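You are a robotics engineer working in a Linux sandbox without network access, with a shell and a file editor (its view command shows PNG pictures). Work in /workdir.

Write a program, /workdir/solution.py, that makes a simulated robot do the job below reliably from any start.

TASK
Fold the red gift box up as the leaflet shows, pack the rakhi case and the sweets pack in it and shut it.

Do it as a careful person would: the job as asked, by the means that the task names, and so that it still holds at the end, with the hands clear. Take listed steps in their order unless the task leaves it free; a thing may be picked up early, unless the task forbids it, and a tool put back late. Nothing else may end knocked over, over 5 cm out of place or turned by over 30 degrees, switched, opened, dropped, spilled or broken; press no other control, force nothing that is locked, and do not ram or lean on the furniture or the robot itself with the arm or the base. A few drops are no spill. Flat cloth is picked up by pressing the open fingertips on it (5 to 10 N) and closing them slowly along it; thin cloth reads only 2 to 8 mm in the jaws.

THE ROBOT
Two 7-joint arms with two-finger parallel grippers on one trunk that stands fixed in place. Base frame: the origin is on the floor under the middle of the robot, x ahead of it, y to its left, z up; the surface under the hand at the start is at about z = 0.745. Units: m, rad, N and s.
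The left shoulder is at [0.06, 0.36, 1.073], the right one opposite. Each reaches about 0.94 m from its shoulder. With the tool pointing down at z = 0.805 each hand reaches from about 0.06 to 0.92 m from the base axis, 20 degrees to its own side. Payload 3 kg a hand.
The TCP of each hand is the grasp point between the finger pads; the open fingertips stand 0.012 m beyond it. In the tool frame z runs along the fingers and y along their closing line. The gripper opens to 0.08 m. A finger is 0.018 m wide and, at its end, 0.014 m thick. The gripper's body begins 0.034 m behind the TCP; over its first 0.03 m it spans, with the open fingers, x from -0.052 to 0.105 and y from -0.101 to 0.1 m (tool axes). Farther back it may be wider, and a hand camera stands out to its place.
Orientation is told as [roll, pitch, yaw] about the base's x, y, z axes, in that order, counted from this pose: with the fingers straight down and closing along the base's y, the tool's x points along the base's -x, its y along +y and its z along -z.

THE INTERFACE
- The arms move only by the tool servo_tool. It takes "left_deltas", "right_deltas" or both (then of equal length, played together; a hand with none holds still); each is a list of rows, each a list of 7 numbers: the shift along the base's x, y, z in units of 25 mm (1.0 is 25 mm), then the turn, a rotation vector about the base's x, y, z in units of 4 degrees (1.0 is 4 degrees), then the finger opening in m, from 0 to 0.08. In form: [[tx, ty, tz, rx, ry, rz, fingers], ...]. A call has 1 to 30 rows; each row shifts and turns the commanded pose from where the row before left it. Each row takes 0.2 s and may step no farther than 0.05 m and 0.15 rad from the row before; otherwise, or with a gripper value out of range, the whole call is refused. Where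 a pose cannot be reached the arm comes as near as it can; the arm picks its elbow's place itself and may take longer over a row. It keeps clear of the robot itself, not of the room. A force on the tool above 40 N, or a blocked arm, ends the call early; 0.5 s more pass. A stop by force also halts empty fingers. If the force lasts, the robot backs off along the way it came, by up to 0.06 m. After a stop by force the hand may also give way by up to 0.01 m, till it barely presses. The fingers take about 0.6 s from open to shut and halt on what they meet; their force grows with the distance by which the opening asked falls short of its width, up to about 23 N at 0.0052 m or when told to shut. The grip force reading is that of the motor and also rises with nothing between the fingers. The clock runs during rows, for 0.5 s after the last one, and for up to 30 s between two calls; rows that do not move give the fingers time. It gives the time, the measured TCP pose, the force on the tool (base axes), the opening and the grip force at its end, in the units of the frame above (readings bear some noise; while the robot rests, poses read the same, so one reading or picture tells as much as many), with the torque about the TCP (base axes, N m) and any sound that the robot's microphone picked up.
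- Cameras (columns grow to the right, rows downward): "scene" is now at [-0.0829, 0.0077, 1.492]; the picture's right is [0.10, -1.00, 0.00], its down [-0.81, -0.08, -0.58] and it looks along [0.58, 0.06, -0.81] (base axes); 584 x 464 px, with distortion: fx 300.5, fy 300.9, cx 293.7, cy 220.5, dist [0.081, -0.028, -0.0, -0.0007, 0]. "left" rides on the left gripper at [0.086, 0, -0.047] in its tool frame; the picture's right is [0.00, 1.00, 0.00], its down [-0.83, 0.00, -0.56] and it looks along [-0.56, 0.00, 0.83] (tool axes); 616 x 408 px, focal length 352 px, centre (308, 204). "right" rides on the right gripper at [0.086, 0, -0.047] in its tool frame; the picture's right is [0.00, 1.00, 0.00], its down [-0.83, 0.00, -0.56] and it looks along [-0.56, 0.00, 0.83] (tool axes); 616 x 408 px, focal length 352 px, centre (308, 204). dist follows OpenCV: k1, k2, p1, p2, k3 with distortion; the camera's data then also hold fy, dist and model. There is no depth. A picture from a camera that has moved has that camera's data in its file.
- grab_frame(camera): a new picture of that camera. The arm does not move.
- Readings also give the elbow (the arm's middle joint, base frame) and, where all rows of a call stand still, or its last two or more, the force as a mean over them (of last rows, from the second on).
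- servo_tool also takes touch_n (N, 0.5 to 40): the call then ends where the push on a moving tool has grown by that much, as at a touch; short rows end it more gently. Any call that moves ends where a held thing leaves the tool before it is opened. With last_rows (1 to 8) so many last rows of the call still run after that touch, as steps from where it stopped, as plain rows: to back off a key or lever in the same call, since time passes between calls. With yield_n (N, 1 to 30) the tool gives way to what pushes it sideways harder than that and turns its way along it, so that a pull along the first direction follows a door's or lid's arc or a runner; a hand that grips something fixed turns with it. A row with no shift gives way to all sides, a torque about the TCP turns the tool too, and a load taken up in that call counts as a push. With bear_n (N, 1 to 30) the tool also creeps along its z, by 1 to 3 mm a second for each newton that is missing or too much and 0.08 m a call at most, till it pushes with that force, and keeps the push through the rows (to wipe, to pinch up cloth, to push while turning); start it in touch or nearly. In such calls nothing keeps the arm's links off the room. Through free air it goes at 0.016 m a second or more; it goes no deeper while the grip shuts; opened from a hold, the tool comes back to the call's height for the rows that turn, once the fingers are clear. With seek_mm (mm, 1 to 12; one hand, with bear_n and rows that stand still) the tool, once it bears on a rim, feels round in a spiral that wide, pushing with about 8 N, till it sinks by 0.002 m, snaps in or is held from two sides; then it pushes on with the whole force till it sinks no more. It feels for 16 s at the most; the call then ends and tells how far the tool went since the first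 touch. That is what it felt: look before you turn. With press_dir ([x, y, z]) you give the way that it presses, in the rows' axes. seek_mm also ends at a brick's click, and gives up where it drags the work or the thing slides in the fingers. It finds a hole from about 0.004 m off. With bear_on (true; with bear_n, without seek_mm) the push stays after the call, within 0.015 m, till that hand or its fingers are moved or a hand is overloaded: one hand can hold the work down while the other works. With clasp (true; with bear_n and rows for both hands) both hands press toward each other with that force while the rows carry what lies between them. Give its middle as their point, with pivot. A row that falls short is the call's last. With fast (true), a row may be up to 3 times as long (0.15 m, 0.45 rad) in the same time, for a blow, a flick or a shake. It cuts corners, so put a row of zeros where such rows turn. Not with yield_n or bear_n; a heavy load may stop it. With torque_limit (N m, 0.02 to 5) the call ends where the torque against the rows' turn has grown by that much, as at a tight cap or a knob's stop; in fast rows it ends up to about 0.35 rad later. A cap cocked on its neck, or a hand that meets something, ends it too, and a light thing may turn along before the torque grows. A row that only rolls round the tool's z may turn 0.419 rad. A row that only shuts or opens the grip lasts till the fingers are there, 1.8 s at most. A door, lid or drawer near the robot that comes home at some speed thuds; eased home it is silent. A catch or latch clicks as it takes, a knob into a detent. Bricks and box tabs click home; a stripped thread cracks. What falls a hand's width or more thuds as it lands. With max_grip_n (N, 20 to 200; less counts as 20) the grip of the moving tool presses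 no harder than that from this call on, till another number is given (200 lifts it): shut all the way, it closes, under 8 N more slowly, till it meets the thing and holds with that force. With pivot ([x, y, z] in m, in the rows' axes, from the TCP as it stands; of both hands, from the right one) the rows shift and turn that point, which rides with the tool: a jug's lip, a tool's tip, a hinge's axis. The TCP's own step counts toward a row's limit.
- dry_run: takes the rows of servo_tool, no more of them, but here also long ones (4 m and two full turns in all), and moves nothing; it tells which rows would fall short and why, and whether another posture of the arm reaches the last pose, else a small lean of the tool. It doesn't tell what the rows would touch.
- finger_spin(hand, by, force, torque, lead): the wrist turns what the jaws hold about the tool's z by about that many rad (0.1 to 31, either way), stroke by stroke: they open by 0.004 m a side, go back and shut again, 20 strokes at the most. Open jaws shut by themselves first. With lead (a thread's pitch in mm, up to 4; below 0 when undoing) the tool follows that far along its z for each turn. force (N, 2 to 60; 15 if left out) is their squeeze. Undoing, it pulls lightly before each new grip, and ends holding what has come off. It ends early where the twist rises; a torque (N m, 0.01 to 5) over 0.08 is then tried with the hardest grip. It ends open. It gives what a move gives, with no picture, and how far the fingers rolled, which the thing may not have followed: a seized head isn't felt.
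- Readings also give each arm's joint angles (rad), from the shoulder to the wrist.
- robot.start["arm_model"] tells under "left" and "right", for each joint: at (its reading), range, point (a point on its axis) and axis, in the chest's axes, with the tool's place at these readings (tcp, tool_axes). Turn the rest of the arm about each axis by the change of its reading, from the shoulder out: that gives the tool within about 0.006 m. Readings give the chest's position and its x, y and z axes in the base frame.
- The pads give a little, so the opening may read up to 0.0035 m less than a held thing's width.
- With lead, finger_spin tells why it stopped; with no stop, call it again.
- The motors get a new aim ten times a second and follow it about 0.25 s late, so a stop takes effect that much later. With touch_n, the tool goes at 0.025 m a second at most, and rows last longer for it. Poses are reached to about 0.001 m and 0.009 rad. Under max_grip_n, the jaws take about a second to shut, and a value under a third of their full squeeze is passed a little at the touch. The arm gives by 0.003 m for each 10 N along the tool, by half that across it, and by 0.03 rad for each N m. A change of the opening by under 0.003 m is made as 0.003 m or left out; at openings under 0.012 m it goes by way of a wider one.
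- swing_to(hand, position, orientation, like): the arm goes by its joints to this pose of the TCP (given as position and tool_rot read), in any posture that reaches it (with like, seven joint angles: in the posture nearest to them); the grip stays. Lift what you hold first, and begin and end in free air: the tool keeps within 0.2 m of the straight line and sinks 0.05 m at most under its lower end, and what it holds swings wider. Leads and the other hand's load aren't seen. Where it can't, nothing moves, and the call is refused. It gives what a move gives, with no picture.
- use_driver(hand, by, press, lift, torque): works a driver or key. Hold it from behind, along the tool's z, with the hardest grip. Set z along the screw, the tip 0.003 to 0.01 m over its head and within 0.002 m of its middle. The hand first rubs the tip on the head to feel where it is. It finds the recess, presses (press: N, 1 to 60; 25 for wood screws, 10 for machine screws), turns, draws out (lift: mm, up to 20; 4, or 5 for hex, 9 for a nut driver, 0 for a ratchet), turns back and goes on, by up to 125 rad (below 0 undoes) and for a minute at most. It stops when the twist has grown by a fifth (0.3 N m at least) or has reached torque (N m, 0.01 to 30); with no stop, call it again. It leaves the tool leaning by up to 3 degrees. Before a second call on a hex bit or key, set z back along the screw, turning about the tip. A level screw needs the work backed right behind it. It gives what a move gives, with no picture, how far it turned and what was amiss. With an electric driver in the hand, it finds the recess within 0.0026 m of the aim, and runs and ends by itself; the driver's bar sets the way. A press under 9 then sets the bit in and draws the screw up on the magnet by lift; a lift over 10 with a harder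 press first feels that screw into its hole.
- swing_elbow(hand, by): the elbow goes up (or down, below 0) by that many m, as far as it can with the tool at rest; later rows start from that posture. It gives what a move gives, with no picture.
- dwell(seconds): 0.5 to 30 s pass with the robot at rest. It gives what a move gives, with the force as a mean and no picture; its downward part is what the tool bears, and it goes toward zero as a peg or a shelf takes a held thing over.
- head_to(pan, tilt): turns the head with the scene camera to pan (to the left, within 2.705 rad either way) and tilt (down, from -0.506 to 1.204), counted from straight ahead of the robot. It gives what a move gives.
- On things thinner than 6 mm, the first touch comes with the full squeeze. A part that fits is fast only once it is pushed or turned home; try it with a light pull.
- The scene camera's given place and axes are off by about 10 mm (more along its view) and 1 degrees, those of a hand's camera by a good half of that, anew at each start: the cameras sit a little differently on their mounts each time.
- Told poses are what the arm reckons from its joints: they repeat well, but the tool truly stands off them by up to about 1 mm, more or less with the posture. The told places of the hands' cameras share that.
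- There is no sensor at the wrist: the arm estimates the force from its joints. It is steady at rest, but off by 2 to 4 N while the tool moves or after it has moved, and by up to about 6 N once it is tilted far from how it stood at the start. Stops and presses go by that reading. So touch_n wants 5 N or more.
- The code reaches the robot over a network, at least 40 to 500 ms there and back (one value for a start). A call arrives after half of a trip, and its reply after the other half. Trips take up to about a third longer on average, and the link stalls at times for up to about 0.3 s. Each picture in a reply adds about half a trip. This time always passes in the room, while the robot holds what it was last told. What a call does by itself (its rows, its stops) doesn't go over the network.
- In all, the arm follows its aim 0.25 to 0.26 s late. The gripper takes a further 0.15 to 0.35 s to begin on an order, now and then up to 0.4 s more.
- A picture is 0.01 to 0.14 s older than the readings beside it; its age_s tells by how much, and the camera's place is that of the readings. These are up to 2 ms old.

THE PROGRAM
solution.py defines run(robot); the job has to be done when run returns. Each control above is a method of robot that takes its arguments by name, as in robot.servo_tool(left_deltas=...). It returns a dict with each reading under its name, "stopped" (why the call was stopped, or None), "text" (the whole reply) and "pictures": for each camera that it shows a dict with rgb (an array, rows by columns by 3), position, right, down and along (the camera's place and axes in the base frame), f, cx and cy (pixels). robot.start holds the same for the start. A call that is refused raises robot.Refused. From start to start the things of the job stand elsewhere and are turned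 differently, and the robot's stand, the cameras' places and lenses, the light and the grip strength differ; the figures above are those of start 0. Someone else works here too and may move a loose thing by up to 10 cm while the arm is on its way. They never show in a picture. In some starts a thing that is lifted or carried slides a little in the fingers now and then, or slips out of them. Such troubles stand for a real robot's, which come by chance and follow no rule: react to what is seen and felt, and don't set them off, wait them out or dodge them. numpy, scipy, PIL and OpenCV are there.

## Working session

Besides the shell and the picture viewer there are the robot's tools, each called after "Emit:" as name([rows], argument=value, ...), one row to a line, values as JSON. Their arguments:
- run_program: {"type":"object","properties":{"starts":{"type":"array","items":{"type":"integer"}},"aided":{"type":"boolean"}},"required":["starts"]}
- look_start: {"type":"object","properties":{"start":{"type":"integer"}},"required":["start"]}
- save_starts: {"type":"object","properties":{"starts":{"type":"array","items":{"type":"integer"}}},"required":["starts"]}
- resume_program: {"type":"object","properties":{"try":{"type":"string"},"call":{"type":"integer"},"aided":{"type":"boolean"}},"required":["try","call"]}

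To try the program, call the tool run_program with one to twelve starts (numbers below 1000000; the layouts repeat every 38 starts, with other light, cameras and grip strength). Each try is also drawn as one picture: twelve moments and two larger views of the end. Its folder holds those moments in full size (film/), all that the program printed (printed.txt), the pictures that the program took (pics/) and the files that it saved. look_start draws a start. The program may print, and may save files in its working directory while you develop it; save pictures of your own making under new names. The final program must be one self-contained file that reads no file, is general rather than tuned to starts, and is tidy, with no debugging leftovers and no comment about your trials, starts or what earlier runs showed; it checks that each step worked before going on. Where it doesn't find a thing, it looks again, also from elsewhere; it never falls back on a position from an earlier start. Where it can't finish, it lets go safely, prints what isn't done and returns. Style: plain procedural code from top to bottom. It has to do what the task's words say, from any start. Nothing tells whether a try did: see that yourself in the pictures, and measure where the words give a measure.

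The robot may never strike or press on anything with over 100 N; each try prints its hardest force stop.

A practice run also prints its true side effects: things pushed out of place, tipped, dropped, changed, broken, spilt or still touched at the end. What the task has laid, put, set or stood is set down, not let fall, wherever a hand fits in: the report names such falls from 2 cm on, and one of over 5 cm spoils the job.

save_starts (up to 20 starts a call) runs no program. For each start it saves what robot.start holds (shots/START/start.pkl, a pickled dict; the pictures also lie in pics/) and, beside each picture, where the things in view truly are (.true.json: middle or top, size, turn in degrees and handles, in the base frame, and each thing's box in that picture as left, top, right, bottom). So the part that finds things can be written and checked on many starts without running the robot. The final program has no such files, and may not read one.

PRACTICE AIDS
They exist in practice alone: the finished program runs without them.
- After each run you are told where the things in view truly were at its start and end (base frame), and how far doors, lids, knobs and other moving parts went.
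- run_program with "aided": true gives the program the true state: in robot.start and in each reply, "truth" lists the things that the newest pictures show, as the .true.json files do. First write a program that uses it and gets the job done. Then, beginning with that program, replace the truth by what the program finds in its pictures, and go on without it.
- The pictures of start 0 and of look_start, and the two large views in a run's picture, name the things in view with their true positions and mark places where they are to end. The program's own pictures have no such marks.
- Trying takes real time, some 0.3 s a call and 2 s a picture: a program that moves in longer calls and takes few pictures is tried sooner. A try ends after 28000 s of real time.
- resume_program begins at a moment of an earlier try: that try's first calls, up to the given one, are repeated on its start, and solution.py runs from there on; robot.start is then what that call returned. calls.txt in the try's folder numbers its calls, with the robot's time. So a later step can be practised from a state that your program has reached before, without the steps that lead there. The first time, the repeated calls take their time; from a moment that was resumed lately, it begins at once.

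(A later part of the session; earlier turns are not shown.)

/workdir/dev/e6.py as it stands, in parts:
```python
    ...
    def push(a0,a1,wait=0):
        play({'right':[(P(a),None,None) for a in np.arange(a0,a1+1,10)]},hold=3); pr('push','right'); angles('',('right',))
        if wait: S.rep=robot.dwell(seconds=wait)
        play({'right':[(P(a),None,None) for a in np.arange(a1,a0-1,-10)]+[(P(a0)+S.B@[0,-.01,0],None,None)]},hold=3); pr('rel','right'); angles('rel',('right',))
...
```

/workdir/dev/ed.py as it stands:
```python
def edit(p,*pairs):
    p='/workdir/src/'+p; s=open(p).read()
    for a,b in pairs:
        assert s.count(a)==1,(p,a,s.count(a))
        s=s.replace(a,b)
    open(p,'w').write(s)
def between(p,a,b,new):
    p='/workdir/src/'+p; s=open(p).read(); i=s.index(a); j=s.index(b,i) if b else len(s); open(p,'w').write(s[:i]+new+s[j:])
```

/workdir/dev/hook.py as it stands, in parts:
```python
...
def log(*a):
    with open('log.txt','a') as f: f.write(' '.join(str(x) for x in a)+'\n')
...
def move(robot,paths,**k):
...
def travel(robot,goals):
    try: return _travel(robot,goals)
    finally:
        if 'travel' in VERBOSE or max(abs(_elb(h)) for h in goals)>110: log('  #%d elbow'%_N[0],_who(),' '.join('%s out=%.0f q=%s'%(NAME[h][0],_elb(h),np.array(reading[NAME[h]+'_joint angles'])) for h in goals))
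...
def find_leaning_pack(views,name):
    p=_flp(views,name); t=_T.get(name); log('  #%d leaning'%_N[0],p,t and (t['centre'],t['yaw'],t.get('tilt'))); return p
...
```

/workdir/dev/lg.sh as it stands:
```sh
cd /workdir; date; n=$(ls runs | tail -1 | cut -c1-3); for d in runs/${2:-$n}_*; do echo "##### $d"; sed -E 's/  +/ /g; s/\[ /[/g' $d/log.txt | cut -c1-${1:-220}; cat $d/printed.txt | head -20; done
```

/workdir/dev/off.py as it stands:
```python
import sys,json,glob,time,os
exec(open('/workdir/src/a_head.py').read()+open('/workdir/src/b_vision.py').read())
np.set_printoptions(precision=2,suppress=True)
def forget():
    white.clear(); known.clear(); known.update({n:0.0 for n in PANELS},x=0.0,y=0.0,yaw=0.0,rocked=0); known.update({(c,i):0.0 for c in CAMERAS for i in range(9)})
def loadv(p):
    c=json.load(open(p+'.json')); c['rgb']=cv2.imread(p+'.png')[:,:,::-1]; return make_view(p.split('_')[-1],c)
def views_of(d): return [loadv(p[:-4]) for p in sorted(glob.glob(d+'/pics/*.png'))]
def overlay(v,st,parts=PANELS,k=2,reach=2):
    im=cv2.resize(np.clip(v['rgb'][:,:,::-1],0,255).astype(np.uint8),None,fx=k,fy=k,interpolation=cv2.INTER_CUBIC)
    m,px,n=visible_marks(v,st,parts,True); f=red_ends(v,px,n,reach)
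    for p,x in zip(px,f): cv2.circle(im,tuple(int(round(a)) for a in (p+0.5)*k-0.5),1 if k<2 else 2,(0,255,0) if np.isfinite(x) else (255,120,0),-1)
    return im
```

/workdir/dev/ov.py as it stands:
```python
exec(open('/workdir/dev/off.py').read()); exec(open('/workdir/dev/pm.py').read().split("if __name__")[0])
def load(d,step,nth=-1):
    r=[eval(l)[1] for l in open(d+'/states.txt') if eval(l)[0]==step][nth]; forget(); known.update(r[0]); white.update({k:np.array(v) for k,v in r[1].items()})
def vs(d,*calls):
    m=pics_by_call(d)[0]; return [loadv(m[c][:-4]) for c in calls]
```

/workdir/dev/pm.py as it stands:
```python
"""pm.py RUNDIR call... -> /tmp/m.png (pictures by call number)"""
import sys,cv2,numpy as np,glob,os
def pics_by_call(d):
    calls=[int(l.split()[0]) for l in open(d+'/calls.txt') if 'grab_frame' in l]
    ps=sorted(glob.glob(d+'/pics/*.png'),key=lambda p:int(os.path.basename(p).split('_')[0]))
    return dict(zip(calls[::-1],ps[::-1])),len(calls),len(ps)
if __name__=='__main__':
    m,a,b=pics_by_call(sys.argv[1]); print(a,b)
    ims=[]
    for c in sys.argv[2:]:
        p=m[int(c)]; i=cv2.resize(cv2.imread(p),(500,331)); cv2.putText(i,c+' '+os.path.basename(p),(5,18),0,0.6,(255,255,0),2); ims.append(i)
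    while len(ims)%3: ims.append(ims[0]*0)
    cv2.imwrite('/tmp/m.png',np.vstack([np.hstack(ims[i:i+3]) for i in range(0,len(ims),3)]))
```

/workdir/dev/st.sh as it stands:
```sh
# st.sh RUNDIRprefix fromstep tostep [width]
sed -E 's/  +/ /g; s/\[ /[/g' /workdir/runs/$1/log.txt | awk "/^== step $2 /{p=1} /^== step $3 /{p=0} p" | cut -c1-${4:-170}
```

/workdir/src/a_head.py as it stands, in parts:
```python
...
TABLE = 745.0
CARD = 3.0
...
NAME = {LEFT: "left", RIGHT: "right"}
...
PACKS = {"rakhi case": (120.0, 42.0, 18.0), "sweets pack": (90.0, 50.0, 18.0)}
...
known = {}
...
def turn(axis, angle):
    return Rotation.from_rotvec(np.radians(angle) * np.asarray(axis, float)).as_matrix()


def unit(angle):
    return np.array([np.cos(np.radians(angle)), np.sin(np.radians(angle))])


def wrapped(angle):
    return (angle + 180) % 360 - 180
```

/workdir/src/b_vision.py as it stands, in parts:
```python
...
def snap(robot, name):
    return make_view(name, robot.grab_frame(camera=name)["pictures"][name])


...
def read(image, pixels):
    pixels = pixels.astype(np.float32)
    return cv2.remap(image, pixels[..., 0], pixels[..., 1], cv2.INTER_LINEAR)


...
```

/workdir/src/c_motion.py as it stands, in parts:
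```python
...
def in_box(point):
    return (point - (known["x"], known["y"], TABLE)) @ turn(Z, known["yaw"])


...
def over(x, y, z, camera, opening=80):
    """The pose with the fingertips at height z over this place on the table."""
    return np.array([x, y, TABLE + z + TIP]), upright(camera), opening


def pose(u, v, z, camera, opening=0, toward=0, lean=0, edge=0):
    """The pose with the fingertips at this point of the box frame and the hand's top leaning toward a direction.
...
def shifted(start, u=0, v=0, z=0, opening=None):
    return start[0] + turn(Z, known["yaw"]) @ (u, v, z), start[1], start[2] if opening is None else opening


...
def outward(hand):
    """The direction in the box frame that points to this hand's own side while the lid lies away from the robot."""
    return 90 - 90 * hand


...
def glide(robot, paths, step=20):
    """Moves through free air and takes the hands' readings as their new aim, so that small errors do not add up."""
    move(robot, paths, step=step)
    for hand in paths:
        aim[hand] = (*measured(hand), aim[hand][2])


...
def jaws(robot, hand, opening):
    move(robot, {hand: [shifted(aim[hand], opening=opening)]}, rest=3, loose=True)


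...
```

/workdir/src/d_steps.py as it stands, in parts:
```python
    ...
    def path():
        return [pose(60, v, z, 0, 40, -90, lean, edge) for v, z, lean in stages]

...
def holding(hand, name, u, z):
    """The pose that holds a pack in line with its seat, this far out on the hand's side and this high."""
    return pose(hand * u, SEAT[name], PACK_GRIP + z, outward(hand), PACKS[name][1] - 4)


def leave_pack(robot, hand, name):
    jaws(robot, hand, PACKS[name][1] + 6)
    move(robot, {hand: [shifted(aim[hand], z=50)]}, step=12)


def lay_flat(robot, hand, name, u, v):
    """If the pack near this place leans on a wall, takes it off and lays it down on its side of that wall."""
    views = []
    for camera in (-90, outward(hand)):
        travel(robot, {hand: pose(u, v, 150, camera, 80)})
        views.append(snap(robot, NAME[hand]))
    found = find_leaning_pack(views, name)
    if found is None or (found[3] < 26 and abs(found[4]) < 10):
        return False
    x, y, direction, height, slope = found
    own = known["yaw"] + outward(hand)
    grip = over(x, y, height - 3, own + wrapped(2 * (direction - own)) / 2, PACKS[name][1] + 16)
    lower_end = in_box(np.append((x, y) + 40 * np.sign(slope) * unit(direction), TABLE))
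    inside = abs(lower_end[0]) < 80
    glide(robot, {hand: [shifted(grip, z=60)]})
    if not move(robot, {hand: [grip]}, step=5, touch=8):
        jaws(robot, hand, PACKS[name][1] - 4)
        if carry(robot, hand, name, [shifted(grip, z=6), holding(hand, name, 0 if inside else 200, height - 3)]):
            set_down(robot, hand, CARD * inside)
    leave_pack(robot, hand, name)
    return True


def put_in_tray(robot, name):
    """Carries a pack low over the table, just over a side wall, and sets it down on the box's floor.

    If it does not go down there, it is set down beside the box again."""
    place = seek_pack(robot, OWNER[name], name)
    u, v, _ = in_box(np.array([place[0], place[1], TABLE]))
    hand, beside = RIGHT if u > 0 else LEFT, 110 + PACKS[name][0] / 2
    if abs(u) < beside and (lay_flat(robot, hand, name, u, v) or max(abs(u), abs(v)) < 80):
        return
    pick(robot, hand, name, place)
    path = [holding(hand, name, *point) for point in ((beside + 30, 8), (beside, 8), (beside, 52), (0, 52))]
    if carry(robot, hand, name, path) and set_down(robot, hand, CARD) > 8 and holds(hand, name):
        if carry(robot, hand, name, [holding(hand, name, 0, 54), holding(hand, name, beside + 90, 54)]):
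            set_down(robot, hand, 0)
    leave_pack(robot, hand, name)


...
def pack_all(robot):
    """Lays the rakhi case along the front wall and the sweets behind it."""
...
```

```bash
cd /workdir
cat > dev/x1.py <<'E'
_carry=carry; _drops={'rakhi case':[62,95],'sweets pack':[92,70]}
def carry(robot,hand,name,path):
    if len(path)==4 and _drops[name]:
        u=_drops[name].pop(0); log('DROP',name,u)
        _carry(robot,hand,name,path[:3]+[holding(hand,name,u,52)]); jaws(robot,hand,PACKS[name][1]+8); return False
    return _carry(robot,hand,name,path)
_lf=lay_flat
def _exp(robot):
    pack_all(robot)
E
python3 - <<'E'
s=open('/workdir/dev/x1.py').read().replace("[62,95]","[62]").replace("[92,70]","[94,68]"); open('/workdir/dev/x1.py','w').write(s)
E
python3 dev/mk.py 10 10 077_start4 -x x1.py -v lay_flat,carry,set_down,jaws
```

```text
resume 077_start4 call 479
```

Emit:
resume_program(try="077_start4", call=479, aided=true)

```text
start 4: the program ran to its end; ended at 1827 s after 582 calls; force stops 0; side effects: none; picture: runs/080_start4/film.png
truly, at the start (base frame, m): red gift box middle [0.472, -0.063, 0.746], turned -71.0 degrees; rakhi case middle [0.501, 0.243, 0.754], turned -58.0 degrees; red gift box inside top [0.473, -0.062, 0.748], turned -71.0 degrees; sweets pack middle [0.515, -0.231, 0.754], turned -174.0 degrees; red gift box right back ear middle [0.599, -0.129, 0.746], turned to 0.0 degrees (shut 90.0, open 0.0); red gift box left lid wing middle [0.626, 0.09, 0.746], turned to 0.0 degrees (shut 90.0, open 0.0); red gift box left back ear middle [0.531, 0.067, 0.746], turned to 0.0 degrees (shut 90.0, open 0.0); red gift box right lid wing middle [0.688, -0.088, 0.746], turned to 0.0 degrees (shut 90.0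, open 0.0); red gift box right side middle [0.506, -0.161, 0.746], turned to 0.0 degrees (shut 90.0, open 0.0); red gift box lid middle [0.654, 0.0, 0.746], turned to 0.0 degrees (shut 90.0, open 0.0); red gift box left side middle [0.438, 0.035, 0.746], turned to 0.0 degrees (shut 90.0, open 0.0); red gift box back wall middle [0.566, -0.031, 0.746], turned to -0.0 degrees (shut 90.0, open 0.0); red gift box lid flap middle [0.739, 0.029, 0.746], turned to 0.0 degrees (shut 90.0, open 0.0); red gift box right front ear middle [0.409, -0.195, 0.746], turned to -0.0 degrees (shut 90.0, open 0.0); orange t-shirt middle [0.721, 0.455, 0.777], its own corners (two of the hem, then the upper outer ends) [[0.642, 0.45, 0.746], [0.714, 0.458, 0.746], [0.77, 0.356, 0.746], [0.666, 0.532, 0.746]], the middle of its top edge [0.805, 0.432, 0.75], 20% lying open; gift box leaflet middle [0.961, -0.058, 0.878], turned -92.0 degrees
truly, at the end (base frame, m): red gift box middle [0.4, -0.016, 0.746], turned -89.0 degrees; rakhi case middle [0.37, -0.003, 0.757], turned -89.0 degrees; red gift box inside top [0.401, -0.016, 0.748], turned -89.0 degrees; sweets pack middle [0.439, -0.072, 0.784], turned -89.0 degrees; red gift box right lid wing middle [0.561, -0.089, 0.834], turned to 94.1 degrees (shut 90.0, open 0.0); red gift box left lid wing middle [0.559, 0.062, 0.834], turned to 95.4 degrees (shut 90.0, open 0.0); red gift box lid flap middle [0.621, -0.012, 0.88], turned to 61.1 degrees (shut 90.0, open 0.0); red gift box right side middle [0.401, -0.097, 0.769], turned to 91.7 degrees (shut 90.0, open 0.0); red gift box right back ear middle [0.474, -0.07, 0.768], turned to 88.7 degrees (shut 90.0, open 0.0); red gift box lid middle [0.568, -0.013, 0.819], turned to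 -0.4 degrees (shut 90.0, open 0.0); red gift box left side middle [0.399, 0.066, 0.769], turned to 88.9 degrees (shut 90.0, open 0.0); red gift box left back ear middle [0.475, 0.042, 0.769], turned to 84.3 degrees (shut 90.0, open 0.0); orange t-shirt middle [0.721, 0.455, 0.777], its own corners (two of the hem, then the upper outer ends) [[0.642, 0.45, 0.746], [0.714, 0.458, 0.746], [0.77, 0.356, 0.746], [0.666, 0.532, 0.746]], the middle of its top edge [0.805, 0.432, 0.75], 20% lying open; red gift box back wall middle [0.494, -0.014, 0.761], turned to 38.4 degrees (shut 90.0, open 0.0); red gift box wall top middle [0.326, -0.017, 0.792], turned to 78.7 degrees (shut 90.0, open 0.0); red gift box inner wall middle [0.33, -0.017, 0.771], turned to 100.2 degrees (shut 90.0, open 0.0)
truly, parts that move: red gift box right back ear turns from 90 (shut) to 0 (open) degrees: 0 at the start, -43.9 to 156.3 on the way, 88.7 at the end; red gift box left lid wing turns from 90 (shut) to 0 (open) degrees: 0 at the start, 0 to 161.3 on the way, 95.4 at the end; red gift box left back ear turns from 90 (shut) to 0 (open) degrees: 0 at the start, -32.9 to 151.4 on the way, 84.3 at the end; red gift box right lid wing turns from 90 (shut) to 0 (open) degrees: 0 at the start, 0 to 161 on the way, 94.1 at the end; red gift box right side turns from 90 (shut) to 0 (open) degrees: 0 at the start, 0 to 150.4 on the way, 91.7 at the end; red gift box lid turns from 90 (shut) to 0 (open) degrees: 0 at the start, -0.9 to 2 on the way, -0.4 at the end; red gift box left side turns from 90 (shut) to 0 (open) degrees: 0 at the start, 0 to 147.8 on the way, 88.9 at the end; red gift box back wall turns from 90 (shut) to 0 (open) degrees: -0 at the start, -1.7 to 87 on the way, 38.4 at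 the end
Trouble while exp: the sweets pack does not lie in the box.
Trouble while exp: the sweets pack does not lie in the box.
Trouble while exp: the sweets pack does not lie in the box.
Trouble while exp: the sweets pack does not lie in the box.
Not done: exp, shutting the lid, end.
```

```bash
cd /workdir && bash dev/lg.sh 150
```

```text
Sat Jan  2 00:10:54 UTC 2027
##### runs/080_start4
== step 10 _exp t=894 call=479 LS=89 RS=90 LFE=90 RFE=90 LBE=84 RBE=88 WT=79 BW=38 LW=95 RW=95 FL=61
 #481 pack left rakhi case None 
 #490 jaws l[-376.2 40.6 6.5] F[-0.1 -0.1 1.3] w40.5 FW=90 IW=100
DROP rakhi case 62
 #493 carry l[-61.4 -8.9 58.3] F[-1.1 0.4 0.5] w40.5 
 #494 jaws l[-61.2 -8.9 58.4] F[-0.9 0.4 0.4] w50.6 
 #495 jaws l[-61.2 -8.9 58.3] F[-1. 0.4 0.7] w47.6 
#500 t=928 survey ok=0.85 box(402,-1,-90) err(1.7,-0.2,0.0) WT=90/79 IW=90/100 BW=38/38 LID=-1/-0 0.7s
 #502 pack left rakhi case None 
 #508 leaning [395.8 57.2 90.1 44.3 -32.2] ([0.395, 0.057, 0.788], -90.0, 33)
 #509 lay_flat l[-58.9 -5.4 101.3] F[-1.7 1.2 1.6] w57.5 
 #510 lay_flat l[-58.3 -5.4 41.4] F[-1.3 2.7 -0.2] w57.5 
 #511 jaws l[-58.5 -5.3 41.4] F[-1. 2.6 0. ] w40.7 
 #512 carry l[-0.6 -9.6 47.5] F[-2.3 1.4 1.1] w40.7 
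 #513 set_down l[-0.1 -9. 8.9] F[-3.4 0.4 4.5] w40.7 
 #514 jaws l[0. -9. 8.5] F[-2.5 0.2 2.4] w47.6 
#518 t=957 survey ok=0.92 box(401,-18,-89) err(1.2,-0.5,0.0) WT=90/79 IW=90/100 BW=38/38 LID=-1/-0 0.7s
#528 t=976 survey ok=0.92 box(401,-17,-89) err(1.5,0.1,0.0) WT=90/79 IW=90/100 BW=38/38 LID=-1/-0 0.7s
 #532 pack right sweets pack None 
 #541 jaws r[357.5 32.1 5.6] F[-0. -0.2 -0.3] w49.0 
DROP sweets pack 94
 #544 carry r[93.9 36.5 58.2] F[-1.2 -1.1 -1.3] w49.0 
 #545 jaws r[93.9 36.5 58.2] F[-1.3 -1.1 -0.7] w58.0 
 #546 jaws r[93.9 36.5 58.2] F[-1.3 -1. -0.7] w55.0 
#551 t=1013 survey ok=0.87 box(401,-17,-89) err(1.4,-0.1,0.0) WT=90/79 IW=90/100 BW=38/38 LID=-1/-0 0.7s
 #553 pack right sweets pack None 
 #559 leaning [439.5 -117. 91.3 40.3 -48.8] ([0.439, -0.117, 0.785], -89.0, 49)
 #560 lay_flat r[100.9 35.6 97.5] F[-0.7 -1.3 0.4] w66.0 
 #561 lay_flat r[101. 36. 37.4] F[-1.3 -0.1 0.7] w66.0 
 #562 jaws r[101. 36. 37.4] F[-1.7 0.4 1. ] w49.2 
 #563 carry r[199.5 36.8 43.1] F[0.1 -0.1 -0.5] w49.2 
 STOP #564 set_down<lay_flat stopped in row 3 (right hand): the force on the tool changed by as much as was a [0.25, -0.29, -0.11, 2.44, -0.04, 0.98, 
 #564 set_down r[199.1 37. 37.2] F[-1.1 -0.1 0.5] w49.2 
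 #565 jaws r[200.1 37.1 37.2] F[-0.6 0.5 -0.1] w56.4 
#569 t=1042 survey ok=0.92 box(401,-17,-89) err(1.1,0.0,-0.0) WT=90/79 IW=90/100 BW=38/38 LID=-1/-0 0.7s
 #571 pack right sweets pack None 
 #580 jaws r[186.2 38.1 6.5] F[-0. -0.2 0.7] w48.8 
DROP sweets pack 68
 #582 carry r[68.1 37.5 58.7] F[-0.2 0.1 0. ] w48.8 
 #583 jaws r[68.1 37.4 58.7] F[-0.3 0.1 0.7] w57.7 
 #584 jaws r[68.1 37.5 58.7] F[-0.3 0.1 0.7] w54.7 
#588 t=1070 survey ok=0.89 box(401,-17,-89) err(1.4,-0.1,0.0) WT=90/79 IW=90/100 BW=38/38 LID=-0/-0 0.7s
 #590 pack right sweets pack None 
 #596 leaning [440.4 -76. 90.3 39.9 43.1] ([0.439, -0.076, 0.785], -89.0, 42)
 #597 lay_flat r[59.5 38.3 96.1] F[-0. -0.1 -0.2] w65.8 
 STOP #598 lay_flat<put_in_tray stopped in row 12 (right hand): the force on the tool changed by as much as was [0.23, -0.28, -0.09, 2.44, -0.04, 0.98
 #598 lay_flat r[59.2 38.5 44.6] F[-0.2 0.7 0.1] w65.8 
 #599 jaws r[60.2 38.6 44.5] F[-0.6 0.7 0.4] w55.9 
#603 t=1094 survey ok=0.88 box(401,-17,-89) err(1.2,0.1,-0.1) WT=89/79 IW=90/100 BW=38/37 LID=-0/-0 0.7s
 #605 pack right sweets pack None 
 #611 leaning [440.4 -75.8 90.3 40.2 43.3] ([0.439, -0.076, 0.785], -89.0, 42)
 #612 lay_flat r[59.6 38. 96.7] F[-0. -1.6 0.3] w65.8 
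 STOP #613 lay_flat<put_in_tray stopped in row 12 (right hand): the force on the tool changed by as much as was [0.23, -0.28, -0.09, 2.44, -0.03, 0.98
 #613 lay_flat r[59.5 39.5 44.2] F[-0.7 -1. 1.5] w65.8 
 #614 jaws r[59.6 38.1 44.4] F[-0.8 -0.5 0.6] w55.9 
#619 t=1119 survey ok=0.88 box(401,-17,-89) err(1.2,0.1,-0.1) WT=89/79 IW=90/100 BW=38/37 LID=-1/-0 0.7s
 #621 pack right sweets pack None 
 #627 leaning [440. -75.7 90.5 40.3 43.1] ([0.439, -0.075, 0.785], -89.0, 42)
 #628 lay_flat r[58.7 37.3 96.7] F[-0.1 -0.3 0.9] w65.8 
 STOP #629 lay_flat<put_in_tray stopped in row 12 (right hand): the force on the tool changed by as much as was [0.22, -0.28, -0.08, 2.44, -0.02, 0.98
 #629 lay_flat r[59.7 38. 44. ] F[-1.5 -0.8 1.1] w66.0 
 #630 jaws r[59.6 37.4 44.3] F[-0.8 -1. 0.6] w55.9 RBE=92
#634 t=1144 survey ok=0.88 box(401,-17,-89) err(1.3,-0.1,-0.0) WT=89/79 IW=90/100 BW=38/37 LID=-1/-0 0.7s
 #636 pack right sweets pack None 
 #642 leaning [440.2 -75.3 90.6 40.2 43. ] ([0.439, -0.075, 0.785], -89.0, 42)
 #643 lay_flat r[58.4 37. 96.8] F[-0. -0.6 0.3] w65.8 RBE=89
 STOP #644 lay_flat<put_in_tray stopped in row 12 (right hand): the force on the tool changed by as much as was [0.22, -0.29, -0.08, 2.45, -0.02, 0.97
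 #644 lay_flat r[58.5 38.3 43.9] F[-1.3 1.1 1.3] w65.8 
 #645 jaws r[58.5 38.3 43.9] F[-1.1 0.9 0.2] w55.9 
#649 t=1170 survey ok=0.88 box(401,-17,-89) err(1.3,-0.1,0.0) WT=89/79 IW=90/100 BW=38/38 LID=-1/-0 0.7s
 #651 pack right sweets pack None 
 #657 leaning [440.3 -75.4 90.6 40.6 42.9] ([0.439, -0.075, 0.785], -89.0, 42)
 #658 lay_flat r[58.7 38.1 98. ] F[-0.5 -1.1 -0.4] w65.8 
 STOP #659 lay_flat<put_in_tray stopped in row 13 (right hand): the force on the tool changed by as much as was [0.21, -0.28, -0.07, 2.44, -0.03, 0.98
 #659 lay_flat r[58.7 38.5 43.9] F[-0.3 -0.3 0.2] w65.8 
 #660 jaws r[58.8 38.5 44. ] F[-0.1 -0.3 0.3] w55.9 
#665 t=1196 survey ok=0.88 box(401,-17,-89) err(1.3,-0.1,0.0) WT=89/79 IW=90/100 BW=38/38 LID=-1/-0 0.7s
FAIL #665 RuntimeError('the sweets pack does not lie in the box')
#671 t=1204 survey ok=0.88 box(401,-17,-89) err(1.4,-0.2,0.0) WT=89/79 IW=90/100 BW=38/38 LID=-1/-0 0.7s
== step 10 _exp t=1204 call=671 
 #675 pack right sweets pack None 
 #681 leaning [440.3 -75. 90.7 40.4 43. ] ([0.439, -0.075, 0.785], -89.0, 42)
 #682 lay_flat r[58.2 38.3 97.4] F[-1.2 -0.5 0.2] w65.8 
 STOP #683 lay_flat<put_in_tray stopped in row 12 (right hand): the force on the tool changed by as much as was [0.22, -0.28, -0.08, 2.44, -0.03, 0.98
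 #683 lay_flat r[58.4 38.7 43.9] F[-0.9 -0.3 0.6] w65.8 
 #684 jaws r[58.3 37.8 44. ] F[-0.3 -0.4 0.9] w55.7 
#688 t=1232 survey ok=0.87 box(402,-17,-89) err(1.5,-0.1,0.1) WT=89/79 IW=90/100 BW=38/38 LID=-0/-0 0.7s
 #690 pack right sweets pack None 
 #696 leaning [440.4 -74.8 90.6 39.9 42.8] ([0.439, -0.074, 0.785], -89.0, 42)
 #697 lay_flat r[58.5 37.2 96.7] F[-0.6 -1.1 1.3] w65.8 
 STOP #698 lay_flat<put_in_tray stopped in row 12 (right hand): the force on the tool changed by as much as was [0.21, -0.28, -0.08, 2.44, -0.02, 0.99
 #698 lay_flat r[58. 39.6 44. ] F[-0. -0.6 2.9] w65.8 
 #699 jaws r[58. 38.7 43.9] F[-0.4 0. 0.4] w55.9 RBE=95
#704 t=1258 survey ok=0.87 box(401,-17,-89) err(1.2,0.1,0.0) WT=89/79 IW=90/100 BW=38/38 LID=-1/-0 0.7s
 #706 pack right sweets pack None 
 #712 leaning [440.1 -74.8 90.7 40. 43.1] ([0.439, -0.074, 0.785], -89.0, 42)
 #713 lay_flat r[58.6 37.5 96.7] F[-0.4 -0.7 1. ] w65.8 RBE=89
 STOP #714 lay_flat<put_in_tray stopped in row 12 (right hand): the force on the tool changed by as much as was [0.21, -0.29, -0.07, 2.44, -0.03, 0.98
 #714 lay_flat r[59.1 38. 44.2] F[-0.4 -0.6 0.8] w65.8 
 #715 jaws r[59.1 37.1 44.1] F[-0.5 0.3 1.6] w55.7 RBE=92
#719 t=1281 survey ok=0.88 box(401,-16,-89) err(1.9,-0.4,-0.2) WT=89/79 IW=90/100 BW=38/38 LID=-1/-0 0.7s
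 #721 pack right sweets pack None 
 #727 leaning [439.9 -73.7 90. 40.2 42.2] ([0.439, -0.073, 0.785], -89.0, 42)
 #728 lay_flat r[57.9 37.6 97.2] F[-0.5 -0.9 -0.6] w65.8 RBE=89
 STOP #729 lay_flat<put_in_tray stopped in row 13 (right hand): the force on the tool changed by as much as was [0.2, -0.28, -0.06, 2.44, -0.03, 0.98,
 #729 lay_flat r[57.8 38.7 43.8] F[-0.2 0.1 2.5] w65.8 
 #730 jaws r[57.7 37.7 43.8] F[-0.6 0.6 1.4] w55.7 
#735 t=1308 survey ok=0.86 box(401,-16,-89) err(1.9,-0.4,-0.1) WT=89/79 IW=90/100 BW=39/38 LID=-1/-0 0.7s
 #737 pack right sweets pack None 
 #743 leaning [439.9 -73.6 90.6 39.6 42.4] ([0.439, -0.073, 0.785], -89.0, 42)
 #744 lay_flat r[57.7 37.8 96.4] F[-0.3 -0.5 -0.4] w65.8 
 STOP #745 lay_flat<put_in_tray stopped in row 12 (right hand): the force on the tool changed by as much as was [0.2, -0.28, -0.06, 2.44, -0.03, 0.98,
 #745 lay_flat r[57.1 38.5 44.1] F[-0.8 0. 2. ] w65.8 
 #746 jaws r[58.1 38.5 44.1] F[-0.2 0.9 1.1] w55.7 
#750 t=1332 survey ok=0.88 box(401,-16,-89) err(1.1,0.1,-0.1) WT=89/79 IW=90/100 BW=39/38 LID=-0/-0 0.7s
 #752 pack right sweets pack None 
 #758 leaning [440.1 -73. 90.4 39.4 42.1] ([0.439, -0.073, 0.785], -89.0, 41)
 #759 lay_flat r[58.2 38.3 95.5] F[0.2 -0. -0.1] w65.8 
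 STOP #760 lay_flat<put_in_tray stopped in row 12 (right hand): the force on the tool changed by as much as was [0.2, -0.28, -0.06, 2.44, -0.02, 0.98,
 #760 lay_flat r[57.7 39.6 44. ] F[-0.2 -0.3 1.5] w65.8 
 #761 jaws r[57.7 39.6 44.1] F[-0.7 0.1 0.9] w55.7 
#765 t=1356 survey ok=0.87 box(401,-16,-89) err(1.1,-0.0,-0.1) WT=89/79 IW=90/100 BW=39/38 LID=-0/-0 0.7s
 #767 pack right sweets pack None 
 #773 leaning [439.8 -73. 90.4 39.9 42.1] ([0.439, -0.073, 0.785], -89.0, 41)
 #774 lay_flat r[58. 37.1 96.9] F[-0.4 -1.2 0.8] w65.5 
 STOP #775 lay_flat<put_in_tray stopped in row 13 (right hand): the force on the tool changed by as much as was [0.19, -0.28, -0.06, 2.44, -0.02, 0.98
 #775 lay_flat r[58. 38.7 44. ] F[-0.6 -0.8 1.1] w65.5 
 #776 jaws r[58. 38.7 44.1] F[-0.2 -0.8 -0.1] w55.7 
#781 t=1381 survey ok=0.87 box(401,-16,-89) err(1.1,-0.0,-0.1) WT=89/79 IW=90/100 BW=39/38 LID=-0/-0 0.7s
 #783 pack right sweets pack None 
 #789 leaning [440.2 -73. 90.2 39.6 42.3] ([0.439, -0.073, 0.785], -89.0, 41)
 #790 lay_flat r[57.9 38.1 95.7] F[-0.5 -0.9 0.9] w65.5 
 STOP #791 lay_flat<put_in_tray stopped in row 12 (right hand): the force on the tool changed by as much as was [0.19, -0.28, -0.05, 2.44, -0.02, 0.98
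 #791 lay_flat r[57.9 39.7 43.7] F[0. 0.2 2.3] w65.8 
 #792 jaws r[57.9 38.9 43.8] F[-0.6 -0.3 0.5] w55.7 
#796 t=1405 survey ok=0.87 box(401,-16,-89) err(1.0,-0.1,-0.0) WT=89/79 IW=90/100 BW=38/38 LID=-0/-0 0.6s
FAIL #796 RuntimeError('the sweets pack does not lie in the box')
#802 t=1413 survey ok=0.88 box(401,-16,-89) err(0.9,0.1,-0.1) WT=89/79 IW=90/100 BW=38/38 LID=-0/-0 0.7s
== step 10 _exp t=1413 call=802 
 #806 pack right sweets pack None 
 #812 leaning [439.9 -72.8 90.3 39.7 42.3] ([0.439, -0.072, 0.784], -89.0, 41)
 #813 lay_flat r[57.5 38. 95.7] F[-0.4 0.3 -0.2] w65.8 
 STOP #814 lay_flat<put_in_tray stopped in row 12 (right hand): the force on the tool changed by as much as was [0.2, -0.28, -0.06, 2.44, -0.02, 0.98,
 #814 lay_flat r[56.8 38.7 44. ] F[-0.7 -0.9 1.7] w65.8 
 #815 jaws r[56.9 38.3 44.1] F[0.1 -0.8 1.3] w55.7 
#820 t=1442 survey ok=0.87 box(401,-16,-89) err(0.9,0.1,-0.1) WT=89/79 IW=90/100 BW=38/38 LID=-1/-0 0.7s
 #822 pack right sweets pack None 
 #828 leaning [439.9 -72.9 90.6 39.4 42. ] ([0.439, -0.072, 0.784], -89.0, 41)
 #829 lay_flat r[58.4 38.9 95.6] F[0.2 -1.1 0.1] w65.8 
 STOP #830 lay_flat<put_in_tray stopped in row 12 (right hand): the force on the tool changed by as much as was [0.2, -0.28, -0.06, 2.44, -0.02, 0.98,
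 #830 lay_flat r[56.7 38.1 44. ] F[-0.7 -2.2 1.1] w65.8 
 #831 jaws r[57.2 37.5 43.9] F[-0.7 -1. 0.7] w55.7 
#835 t=1465 survey ok=0.88 box(401,-16,-89) err(1.0,-0.0,-0.2) WT=89/79 IW=90/100 BW=38/38 LID=-1/-0 0.7s
 #837 pack right sweets pack None 
 #843 leaning [439.7 -72.9 90.3 39.6 42.2] ([0.439, -0.073, 0.784], -89.0, 41)
 #844 lay_flat r[58. 37.4 96. ] F[-0.5 -0.8 0.5] w65.8 
 STOP #845 lay_flat<put_in_tray stopped in row 12 (right hand): the force on the tool changed by as much as was [0.19, -0.29, -0.06, 2.44, -0.02, 0.98
 #845 lay_flat r[57.3 37.6 44.1] F[-0.3 0.4 0.6] w65.8 
 #846 jaws r[57.4 37.6 44.2] F[-0.3 0.4 0.1] w55.7 
#851 t=1491 survey ok=0.88 box(401,-16,-89) err(1.1,0.1,-0.2) WT=89/79 IW=90/100 BW=38/38 LID=-0/-0 0.7s
 #853 pack right sweets pack None 
 #859 leaning [439.6 -73. 90.5 40. 42.2] ([0.439, -0.072, 0.784], -89.0, 41)
 #860 lay_flat r[58.2 38. 97. ] F[-0.8 -0.4 1.1] w65.5 
 STOP #861 lay_flat<put_in_tray stopped in row 13 (right hand): the force on the tool changed by as much as was [0.19, -0.28, -0.05, 2.44, -0.02, 0.98
 #861 lay_flat r[58.3 38.3 44. ] F[-0.5 -0.6 -0.1] w65.5 
 #862 jaws r[58.5 37.5 44.2] F[0.6 -0. -0.4] w55.7 
#866 t=1514 survey ok=0.88 box(401,-16,-89) err(0.9,0.2,-0.2) WT=89/79 IW=90/100 BW=38/38 LID=-0/-0 0.7s
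 #868 pack right sweets pack None 
 #874 leaning [439.8 -73. 90.3 39.5 42.2] ([0.439, -0.072, 0.784], -89.0, 41)
 #875 lay_flat r[58.4 38.3 95.5] F[-0.2 -0.7 1.2] w65.5 
 STOP #876 lay_flat<put_in_tray stopped in row 12 (right hand): the force on the tool changed by as much as was [0.19, -0.28, -0.05, 2.45, -0.02, 0.97
 #876 lay_flat r[56.2 38.5 43.9] F[-0. -0.4 1.8] w65.8 
 #877 jaws r[57.3 38.5 43.9] F[-0.6 0.1 1. ] w55.7 
#881 t=1538 survey ok=0.87 box(401,-16,-89) err(0.9,-0.0,-0.2) WT=89/79 IW=90/100 BW=39/38 LID=-1/-0 0.7s
 #883 pack right sweets pack None 
 #889 leaning [439.6 -72.6 90.4 39.8 42. ] ([0.439, -0.072, 0.784], -89.0, 41)
 #890 lay_flat r[56.8 37.5 97.3] F[0.1 -0.5 1.4] w65.5 
 STOP #891 lay_flat<put_in_tray stopped in row 13 (right hand): the force on the tool changed by as much as was [0.19, -0.28, -0.05, 2.44, -0.02, 0.98
 #891 lay_flat r[57. 38.2 43.7] F[-0.3 -1.1 2.1] w65.5 
 #892 jaws r[57. 38.2 43.7] F[-0.6 -0.7 0.8] w55.7 
#897 t=1564 survey ok=0.88 box(401,-16,-89) err(1.1,-0.0,-0.2) WT=89/79 IW=90/100 BW=39/38 LID=-1/-0 0.6s
 #899 pack right sweets pack None 
 #905 leaning [440. -72.8 90.5 39.7 41.9] ([0.439, -0.072, 0.784], -89.0, 41)
 #906 lay_flat r[57.5 37.9 96.7] F[-0.6 -0.7 0.3] w65.5 
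 STOP #907 lay_flat<put_in_tray stopped in row 13 (right hand): the force on the tool changed by as much as was [0.18, -0.28, -0.05, 2.44, -0.02, 0.98
 #907 lay_flat r[57.4 38.3 43.9] F[0.2 -0.6 1.6] w65.5 
 #908 jaws r[57.4 38.3 43.9] F[0.1 -0.6 1. ] w55.7 
#912 t=1589 survey ok=0.87 box(401,-16,-89) err(1.0,-0.1,-0.2) WT=89/79 IW=90/100 BW=39/38 LID=-1/-0 0.7s
 #914 pack right sweets pack None 
 #920 leaning [440.2 -72.9 90.1 39.7 41.9] ([0.439, -0.072, 0.784], -89.0, 41)
 #921 lay_flat r[57.4 38.2 95.8] F[-0.7 -0.4 0.7] w65.5 
 STOP #922 lay_flat<put_in_tray stopped in row 12 (right hand): the force on the tool changed by as much as was [0.18, -0.28, -0.04, 2.44, -0.02, 0.99
 #922 lay_flat r[57.2 39.1 44. ] F[-1. -1.2 2.5] w65.5 
 #923 jaws r[57.2 39.1 44.1] F[-0.6 -1.5 1.7] w55.7 
#928 t=1614 survey ok=0.87 box(401,-16,-89) err(1.2,0.1,-0.2) WT=89/79 IW=90/100 BW=39/38 LID=-1/-0 0.7s
FAIL #928 RuntimeError('the sweets pack does not lie in the box')
#934 t=1623 survey ok=0.87 box(401,-16,-89) err(1.0,-0.1,-0.2) WT=89/79 IW=90/100 BW=39/38 LID=-1/-0 0.7s
== step 10 _exp t=1623 call=934 
 #938 pack right sweets pack None 
 #944 leaning [440.1 -72.8 90.2 39.4 42. ] ([0.439, -0.072, 0.784], -89.0, 41)
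 #945 lay_flat r[57.8 38.1 95.8] F[-0.4 -0.8 1.2] w65.5 
 STOP #946 lay_flat<put_in_tray stopped in row 12 (right hand): the force on the tool changed by as much as was [0.19, -0.29, -0.05, 2.44, -0.02, 0.98
 #946 lay_flat r[57.6 38.7 43.8] F[-1. -1.3 0.8] w65.5 
 #947 jaws r[57.7 37.9 43.9] F[-0.6 -1.4 0.1] w55.7 
#951 t=1651 survey ok=0.88 box(401,-16,-89) err(1.1,0.0,-0.2) WT=89/79 IW=90/100 BW=39/38 LID=-0/-0 0.7s
 #953 pack right sweets pack None 
 #959 leaning [439.9 -72.8 90.3 39.7 42.1] ([0.439, -0.072, 0.784], -89.0, 41)
 #960 lay_flat r[57. 37.6 96.7] F[-0.7 -1.2 0.7] w65.5 
 STOP #961 lay_flat<put_in_tray stopped in row 13 (right hand): the force on the tool changed by as much as was [0.19, -0.28, -0.05, 2.44, -0.02, 0.98
 #961 lay_flat r[58.2 38.6 44.1] F[-0.2 -1.2 1.8] w65.5 
 #962 jaws r[57.3 38.6 44.2] F[0.3 -0.9 0.7] w55.7 
#966 t=1674 survey ok=0.88 box(401,-16,-89) err(1.1,0.1,-0.1) WT=89/79 IW=90/100 BW=39/38 LID=-0/-0 0.7s
 #968 pack right sweets pack None 
 #974 leaning [440.2 -72.4 90.2 39.6 41.9] ([0.439, -0.072, 0.784], -89.0, 41)
 #975 lay_flat r[57.3 38.2 96. ] F[-1.1 -0.3 0.7] w65.5 
 STOP #976 lay_flat<put_in_tray stopped in row 12 (right hand): the force on the tool changed by as much as was [0.19, -0.28, -0.05, 2.44, -0.02, 0.98
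 #976 lay_flat r[57.3 38.3 44. ] F[-0.6 -0.5 2.2] w65.5 
 #977 jaws r[57.3 38.3 44. ] F[-1.2 -0.3 1.5] w55.7 
#982 t=1700 survey ok=0.87 box(401,-16,-89) err(1.1,0.2,-0.1) WT=89/79 IW=90/100 BW=39/38 LID=-1/-0 0.7s
 #984 pack right sweets pack None 
 #990 leaning [440.3 -72.4 90.2 39.2 41.8] ([0.439, -0.072, 0.784], -89.0, 41)
 #991 lay_flat r[56.8 37.8 95.4] F[-0.9 -0.6 1.7] w65.5 
 STOP #992 lay_flat<put_in_tray stopped in row 12 (right hand): the force on the tool changed by as much as was [0.18, -0.28, -0.05, 2.44, -0.02, 0.98
 #992 lay_flat r[57.5 38.4 43.8] F[-0.6 -1.8 1.1] w65.5 
 #993 jaws r[57.4 38.5 44.1] F[-1.2 -0.6 0.9] w55.7 RBE=91
#997 t=1723 survey ok=0.87 box(401,-16,-89) err(1.1,0.2,-0.1) WT=89/79 IW=90/100 BW=39/38 LID=-1/-0 0.7s
 #999 pack right sweets pack None 
 #1005 leaning [440.4 -72.5 90. 39.4 41.5] ([0.439, -0.072, 0.784], -89.0, 41)
 #1006 lay_flat r[57.2 38.1 94.9] F[0.3 -0.9 0.9] w65.5 RBE=89
 STOP #1007 lay_flat<put_in_tray stopped in row 12 (right hand): the force on the tool changed by as much as was [0.18, -0.28, -0.05, 2.44, -0.01, 0.9
 #1007 lay_flat r[57.3 39. 43.9] F[-0.3 -0.5 2.5] w65.5 
 #1008 jaws r[57.3 39. 44. ] F[-0.4 -0.6 0.9] w55.7 RBE=90
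#1012 t=1748 survey ok=0.88 box(401,-16,-89) err(1.3,0.0,-0.1) WT=89/79 IW=90/100 BW=39/38 LID=-1/-0 0.7s
 #1014 pack right sweets pack None 
 #1020 leaning [440.1 -72.5 90.4 39.6 41.7] ([0.439, -0.072, 0.784], -89.0, 41)
 #1021 lay_flat r[57.2 38. 95.9] F[-0.2 -1.5 0.3] w65.5 RBE=89
 STOP #1022 lay_flat<put_in_tray stopped in row 12 (right hand): the force on the tool changed by as much as was [0.18, -0.28, -0.04, 2.44, -0.02, 0.9
 #1022 lay_flat r[57.4 38.9 43.6] F[-0.6 -1.3 1.9] w65.5 
 #1023 jaws r[57.6 38.2 43.8] F[-1.3 -0.6 0. ] w55.7 
#1028 t=1773 survey ok=0.87 box(401,-16,-89) err(1.2,0.2,-0.1) WT=89/79 IW=90/100 BW=39/38 LID=-1/-0 0.5s
 #1030 pack right sweets pack None 
 #1036 leaning [440.4 -72.1 90.4 38.9 41.7] ([0.439, -0.072, 0.784], -89.0, 41)
 #1037 lay_flat r[57. 38.2 95.7] F[-0.5 -1. 0.2] w65.8 
 STOP #1038 lay_flat<put_in_tray stopped in row 12 (right hand): the force on the tool changed by as much as was [0.18, -0.28, -0.04, 2.44, -0.01, 0.9
 #1038 lay_flat r[57. 39.6 43.9] F[0.6 -0.4 2.8] w65.5 
 #1039 jaws r[57.2 38.7 43.8] F[0.1 0.2 1.1] w55.7 
#1043 t=1797 survey ok=0.87 box(401,-16,-89) err(1.2,0.2,-0.1) WT=89/79 IW=90/100 BW=39/38 LID=-0/-0 0.5s
 #1045 pack right sweets pack None 
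 #1051 leaning [440.5 -72.3 90.6 39.2 41.9] ([0.439, -0.072, 0.784], -89.0, 41)
 #1052 lay_flat r[57.6 38.3 95.3] F[0.2 -1.3 0.9] w65.8 
 STOP #1053 lay_flat<put_in_tray stopped in row 12 (right hand): the force on the tool changed by as much as was [0.18, -0.28, -0.04, 2.44, -0.02, 0.9
 #1053 lay_flat r[57. 38.8 44. ] F[-1. 0. 1.8] w65.8 
 #1054 jaws r[57.1 38.8 44.1] F[-1.6 0.3 0.7] w55.7 RBE=90
#1058 t=1820 survey ok=0.87 box(401,-16,-89) err(1.2,-0.0,-0.1) WT=89/79 IW=90/100 BW=39/38 LID=-1/-0 0.5s
FAIL #1058 RuntimeError('the sweets pack does not lie in the box')
END t=1827 box(401,-16,-89) err(1.2,-0.0,-0.1) LS=89 RS=92 LFE=90 RFE=90 LBE=84 RBE=89 FW=90 WT=79 IW=100 BW=38 LID=-0 LW=95 RW=94 FL=61 edge 301.0
Trouble while exp: the sweets pack does not lie in the box.
Trouble while exp: the sweets pack does not lie in the box.
Trouble while exp: the sweets pack does not lie in the box.
Trouble while exp: the sweets pack does not lie in the box.
Not done: exp, shutting the lid, end.
```

```bash
cd /workdir && python3 - <<'E'
exec(open('dev/ed.py').read())
between('d_steps.py','def lay_flat','def put_in_tray','''def lay_flat(robot, hand, name, u, v):
    """If the pack near this place leans on a wall, grips it just over the wall's height, takes it off and swings it
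    down about its lower end, on that end's side of the wall. Tells whether it did lean."""
    views = []
    for camera in (-90, outward(hand)):
        travel(robot, {hand: pose(u, v, 150, camera, 80)})
        views.append(snap(robot, NAME[hand]))
    found = find_leaning_pack(views, name)
    if found is None or (found[3] < 26 and abs(found[4]) < 10):
        return False
    length, across, thickness = PACKS[name]
    middle, uphill, slope = np.append(found[:2], TABLE + found[3]), found[2] + 180 * (found[4] > 0), abs(found[4])
    along = turn(Z, uphill) @ turn(Y, -slope) @ X
    reach = length / 2 + np.clip((51 - found[3]) / max(along[2], 0.1), 0, 18)
    lower_end, own = middle - length / 2 * along, known["yaw"] + outward(hand)
    x, y, z = lower_end + reach * along
    grip = over(x, y, z - TABLE - 3, own + wrapped(2 * (uphill - own)) / 2, across + 16)
    inside, way = abs(in_box(lower_end)[0]) < 80, np.sign(unit(uphill - own)[0])
    arc = []
    for angle in np.linspace(slope, 0, 8):
        out, up = reach * unit(angle) + thickness / 2 * unit(angle + 90) - (reach, thickness / 2)
        arc.append(holding(hand, name, (6 if inside else 210) + way * out, CARD * inside + up))
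    glide(robot, {hand: [shifted(grip, z=60)]})
    if not move(robot, {hand: [grip]}, step=5, touch=8):
        jaws(robot, hand, across - 4)
        if carry(robot, hand, name, [shifted(grip, z=6), (np.append(arc[0][0][:2], grip[0][2] + 6), *arc[0][1:])]):
            move(robot, {hand: arc}, step=4, touch=15, loose=True)
    leave_pack(robot, hand, name)
    return True


''')
s=open('dev/x1.py').read().replace("[62]","[55,92]").replace("[94,68]","[94,68,55]"); open('dev/x1.py','w').write(s)
E
python3 dev/mk.py 10 10 077_start4 -x x1.py -f 0 -v lay_flat
```

```text
resume 077_start4 call 479
```

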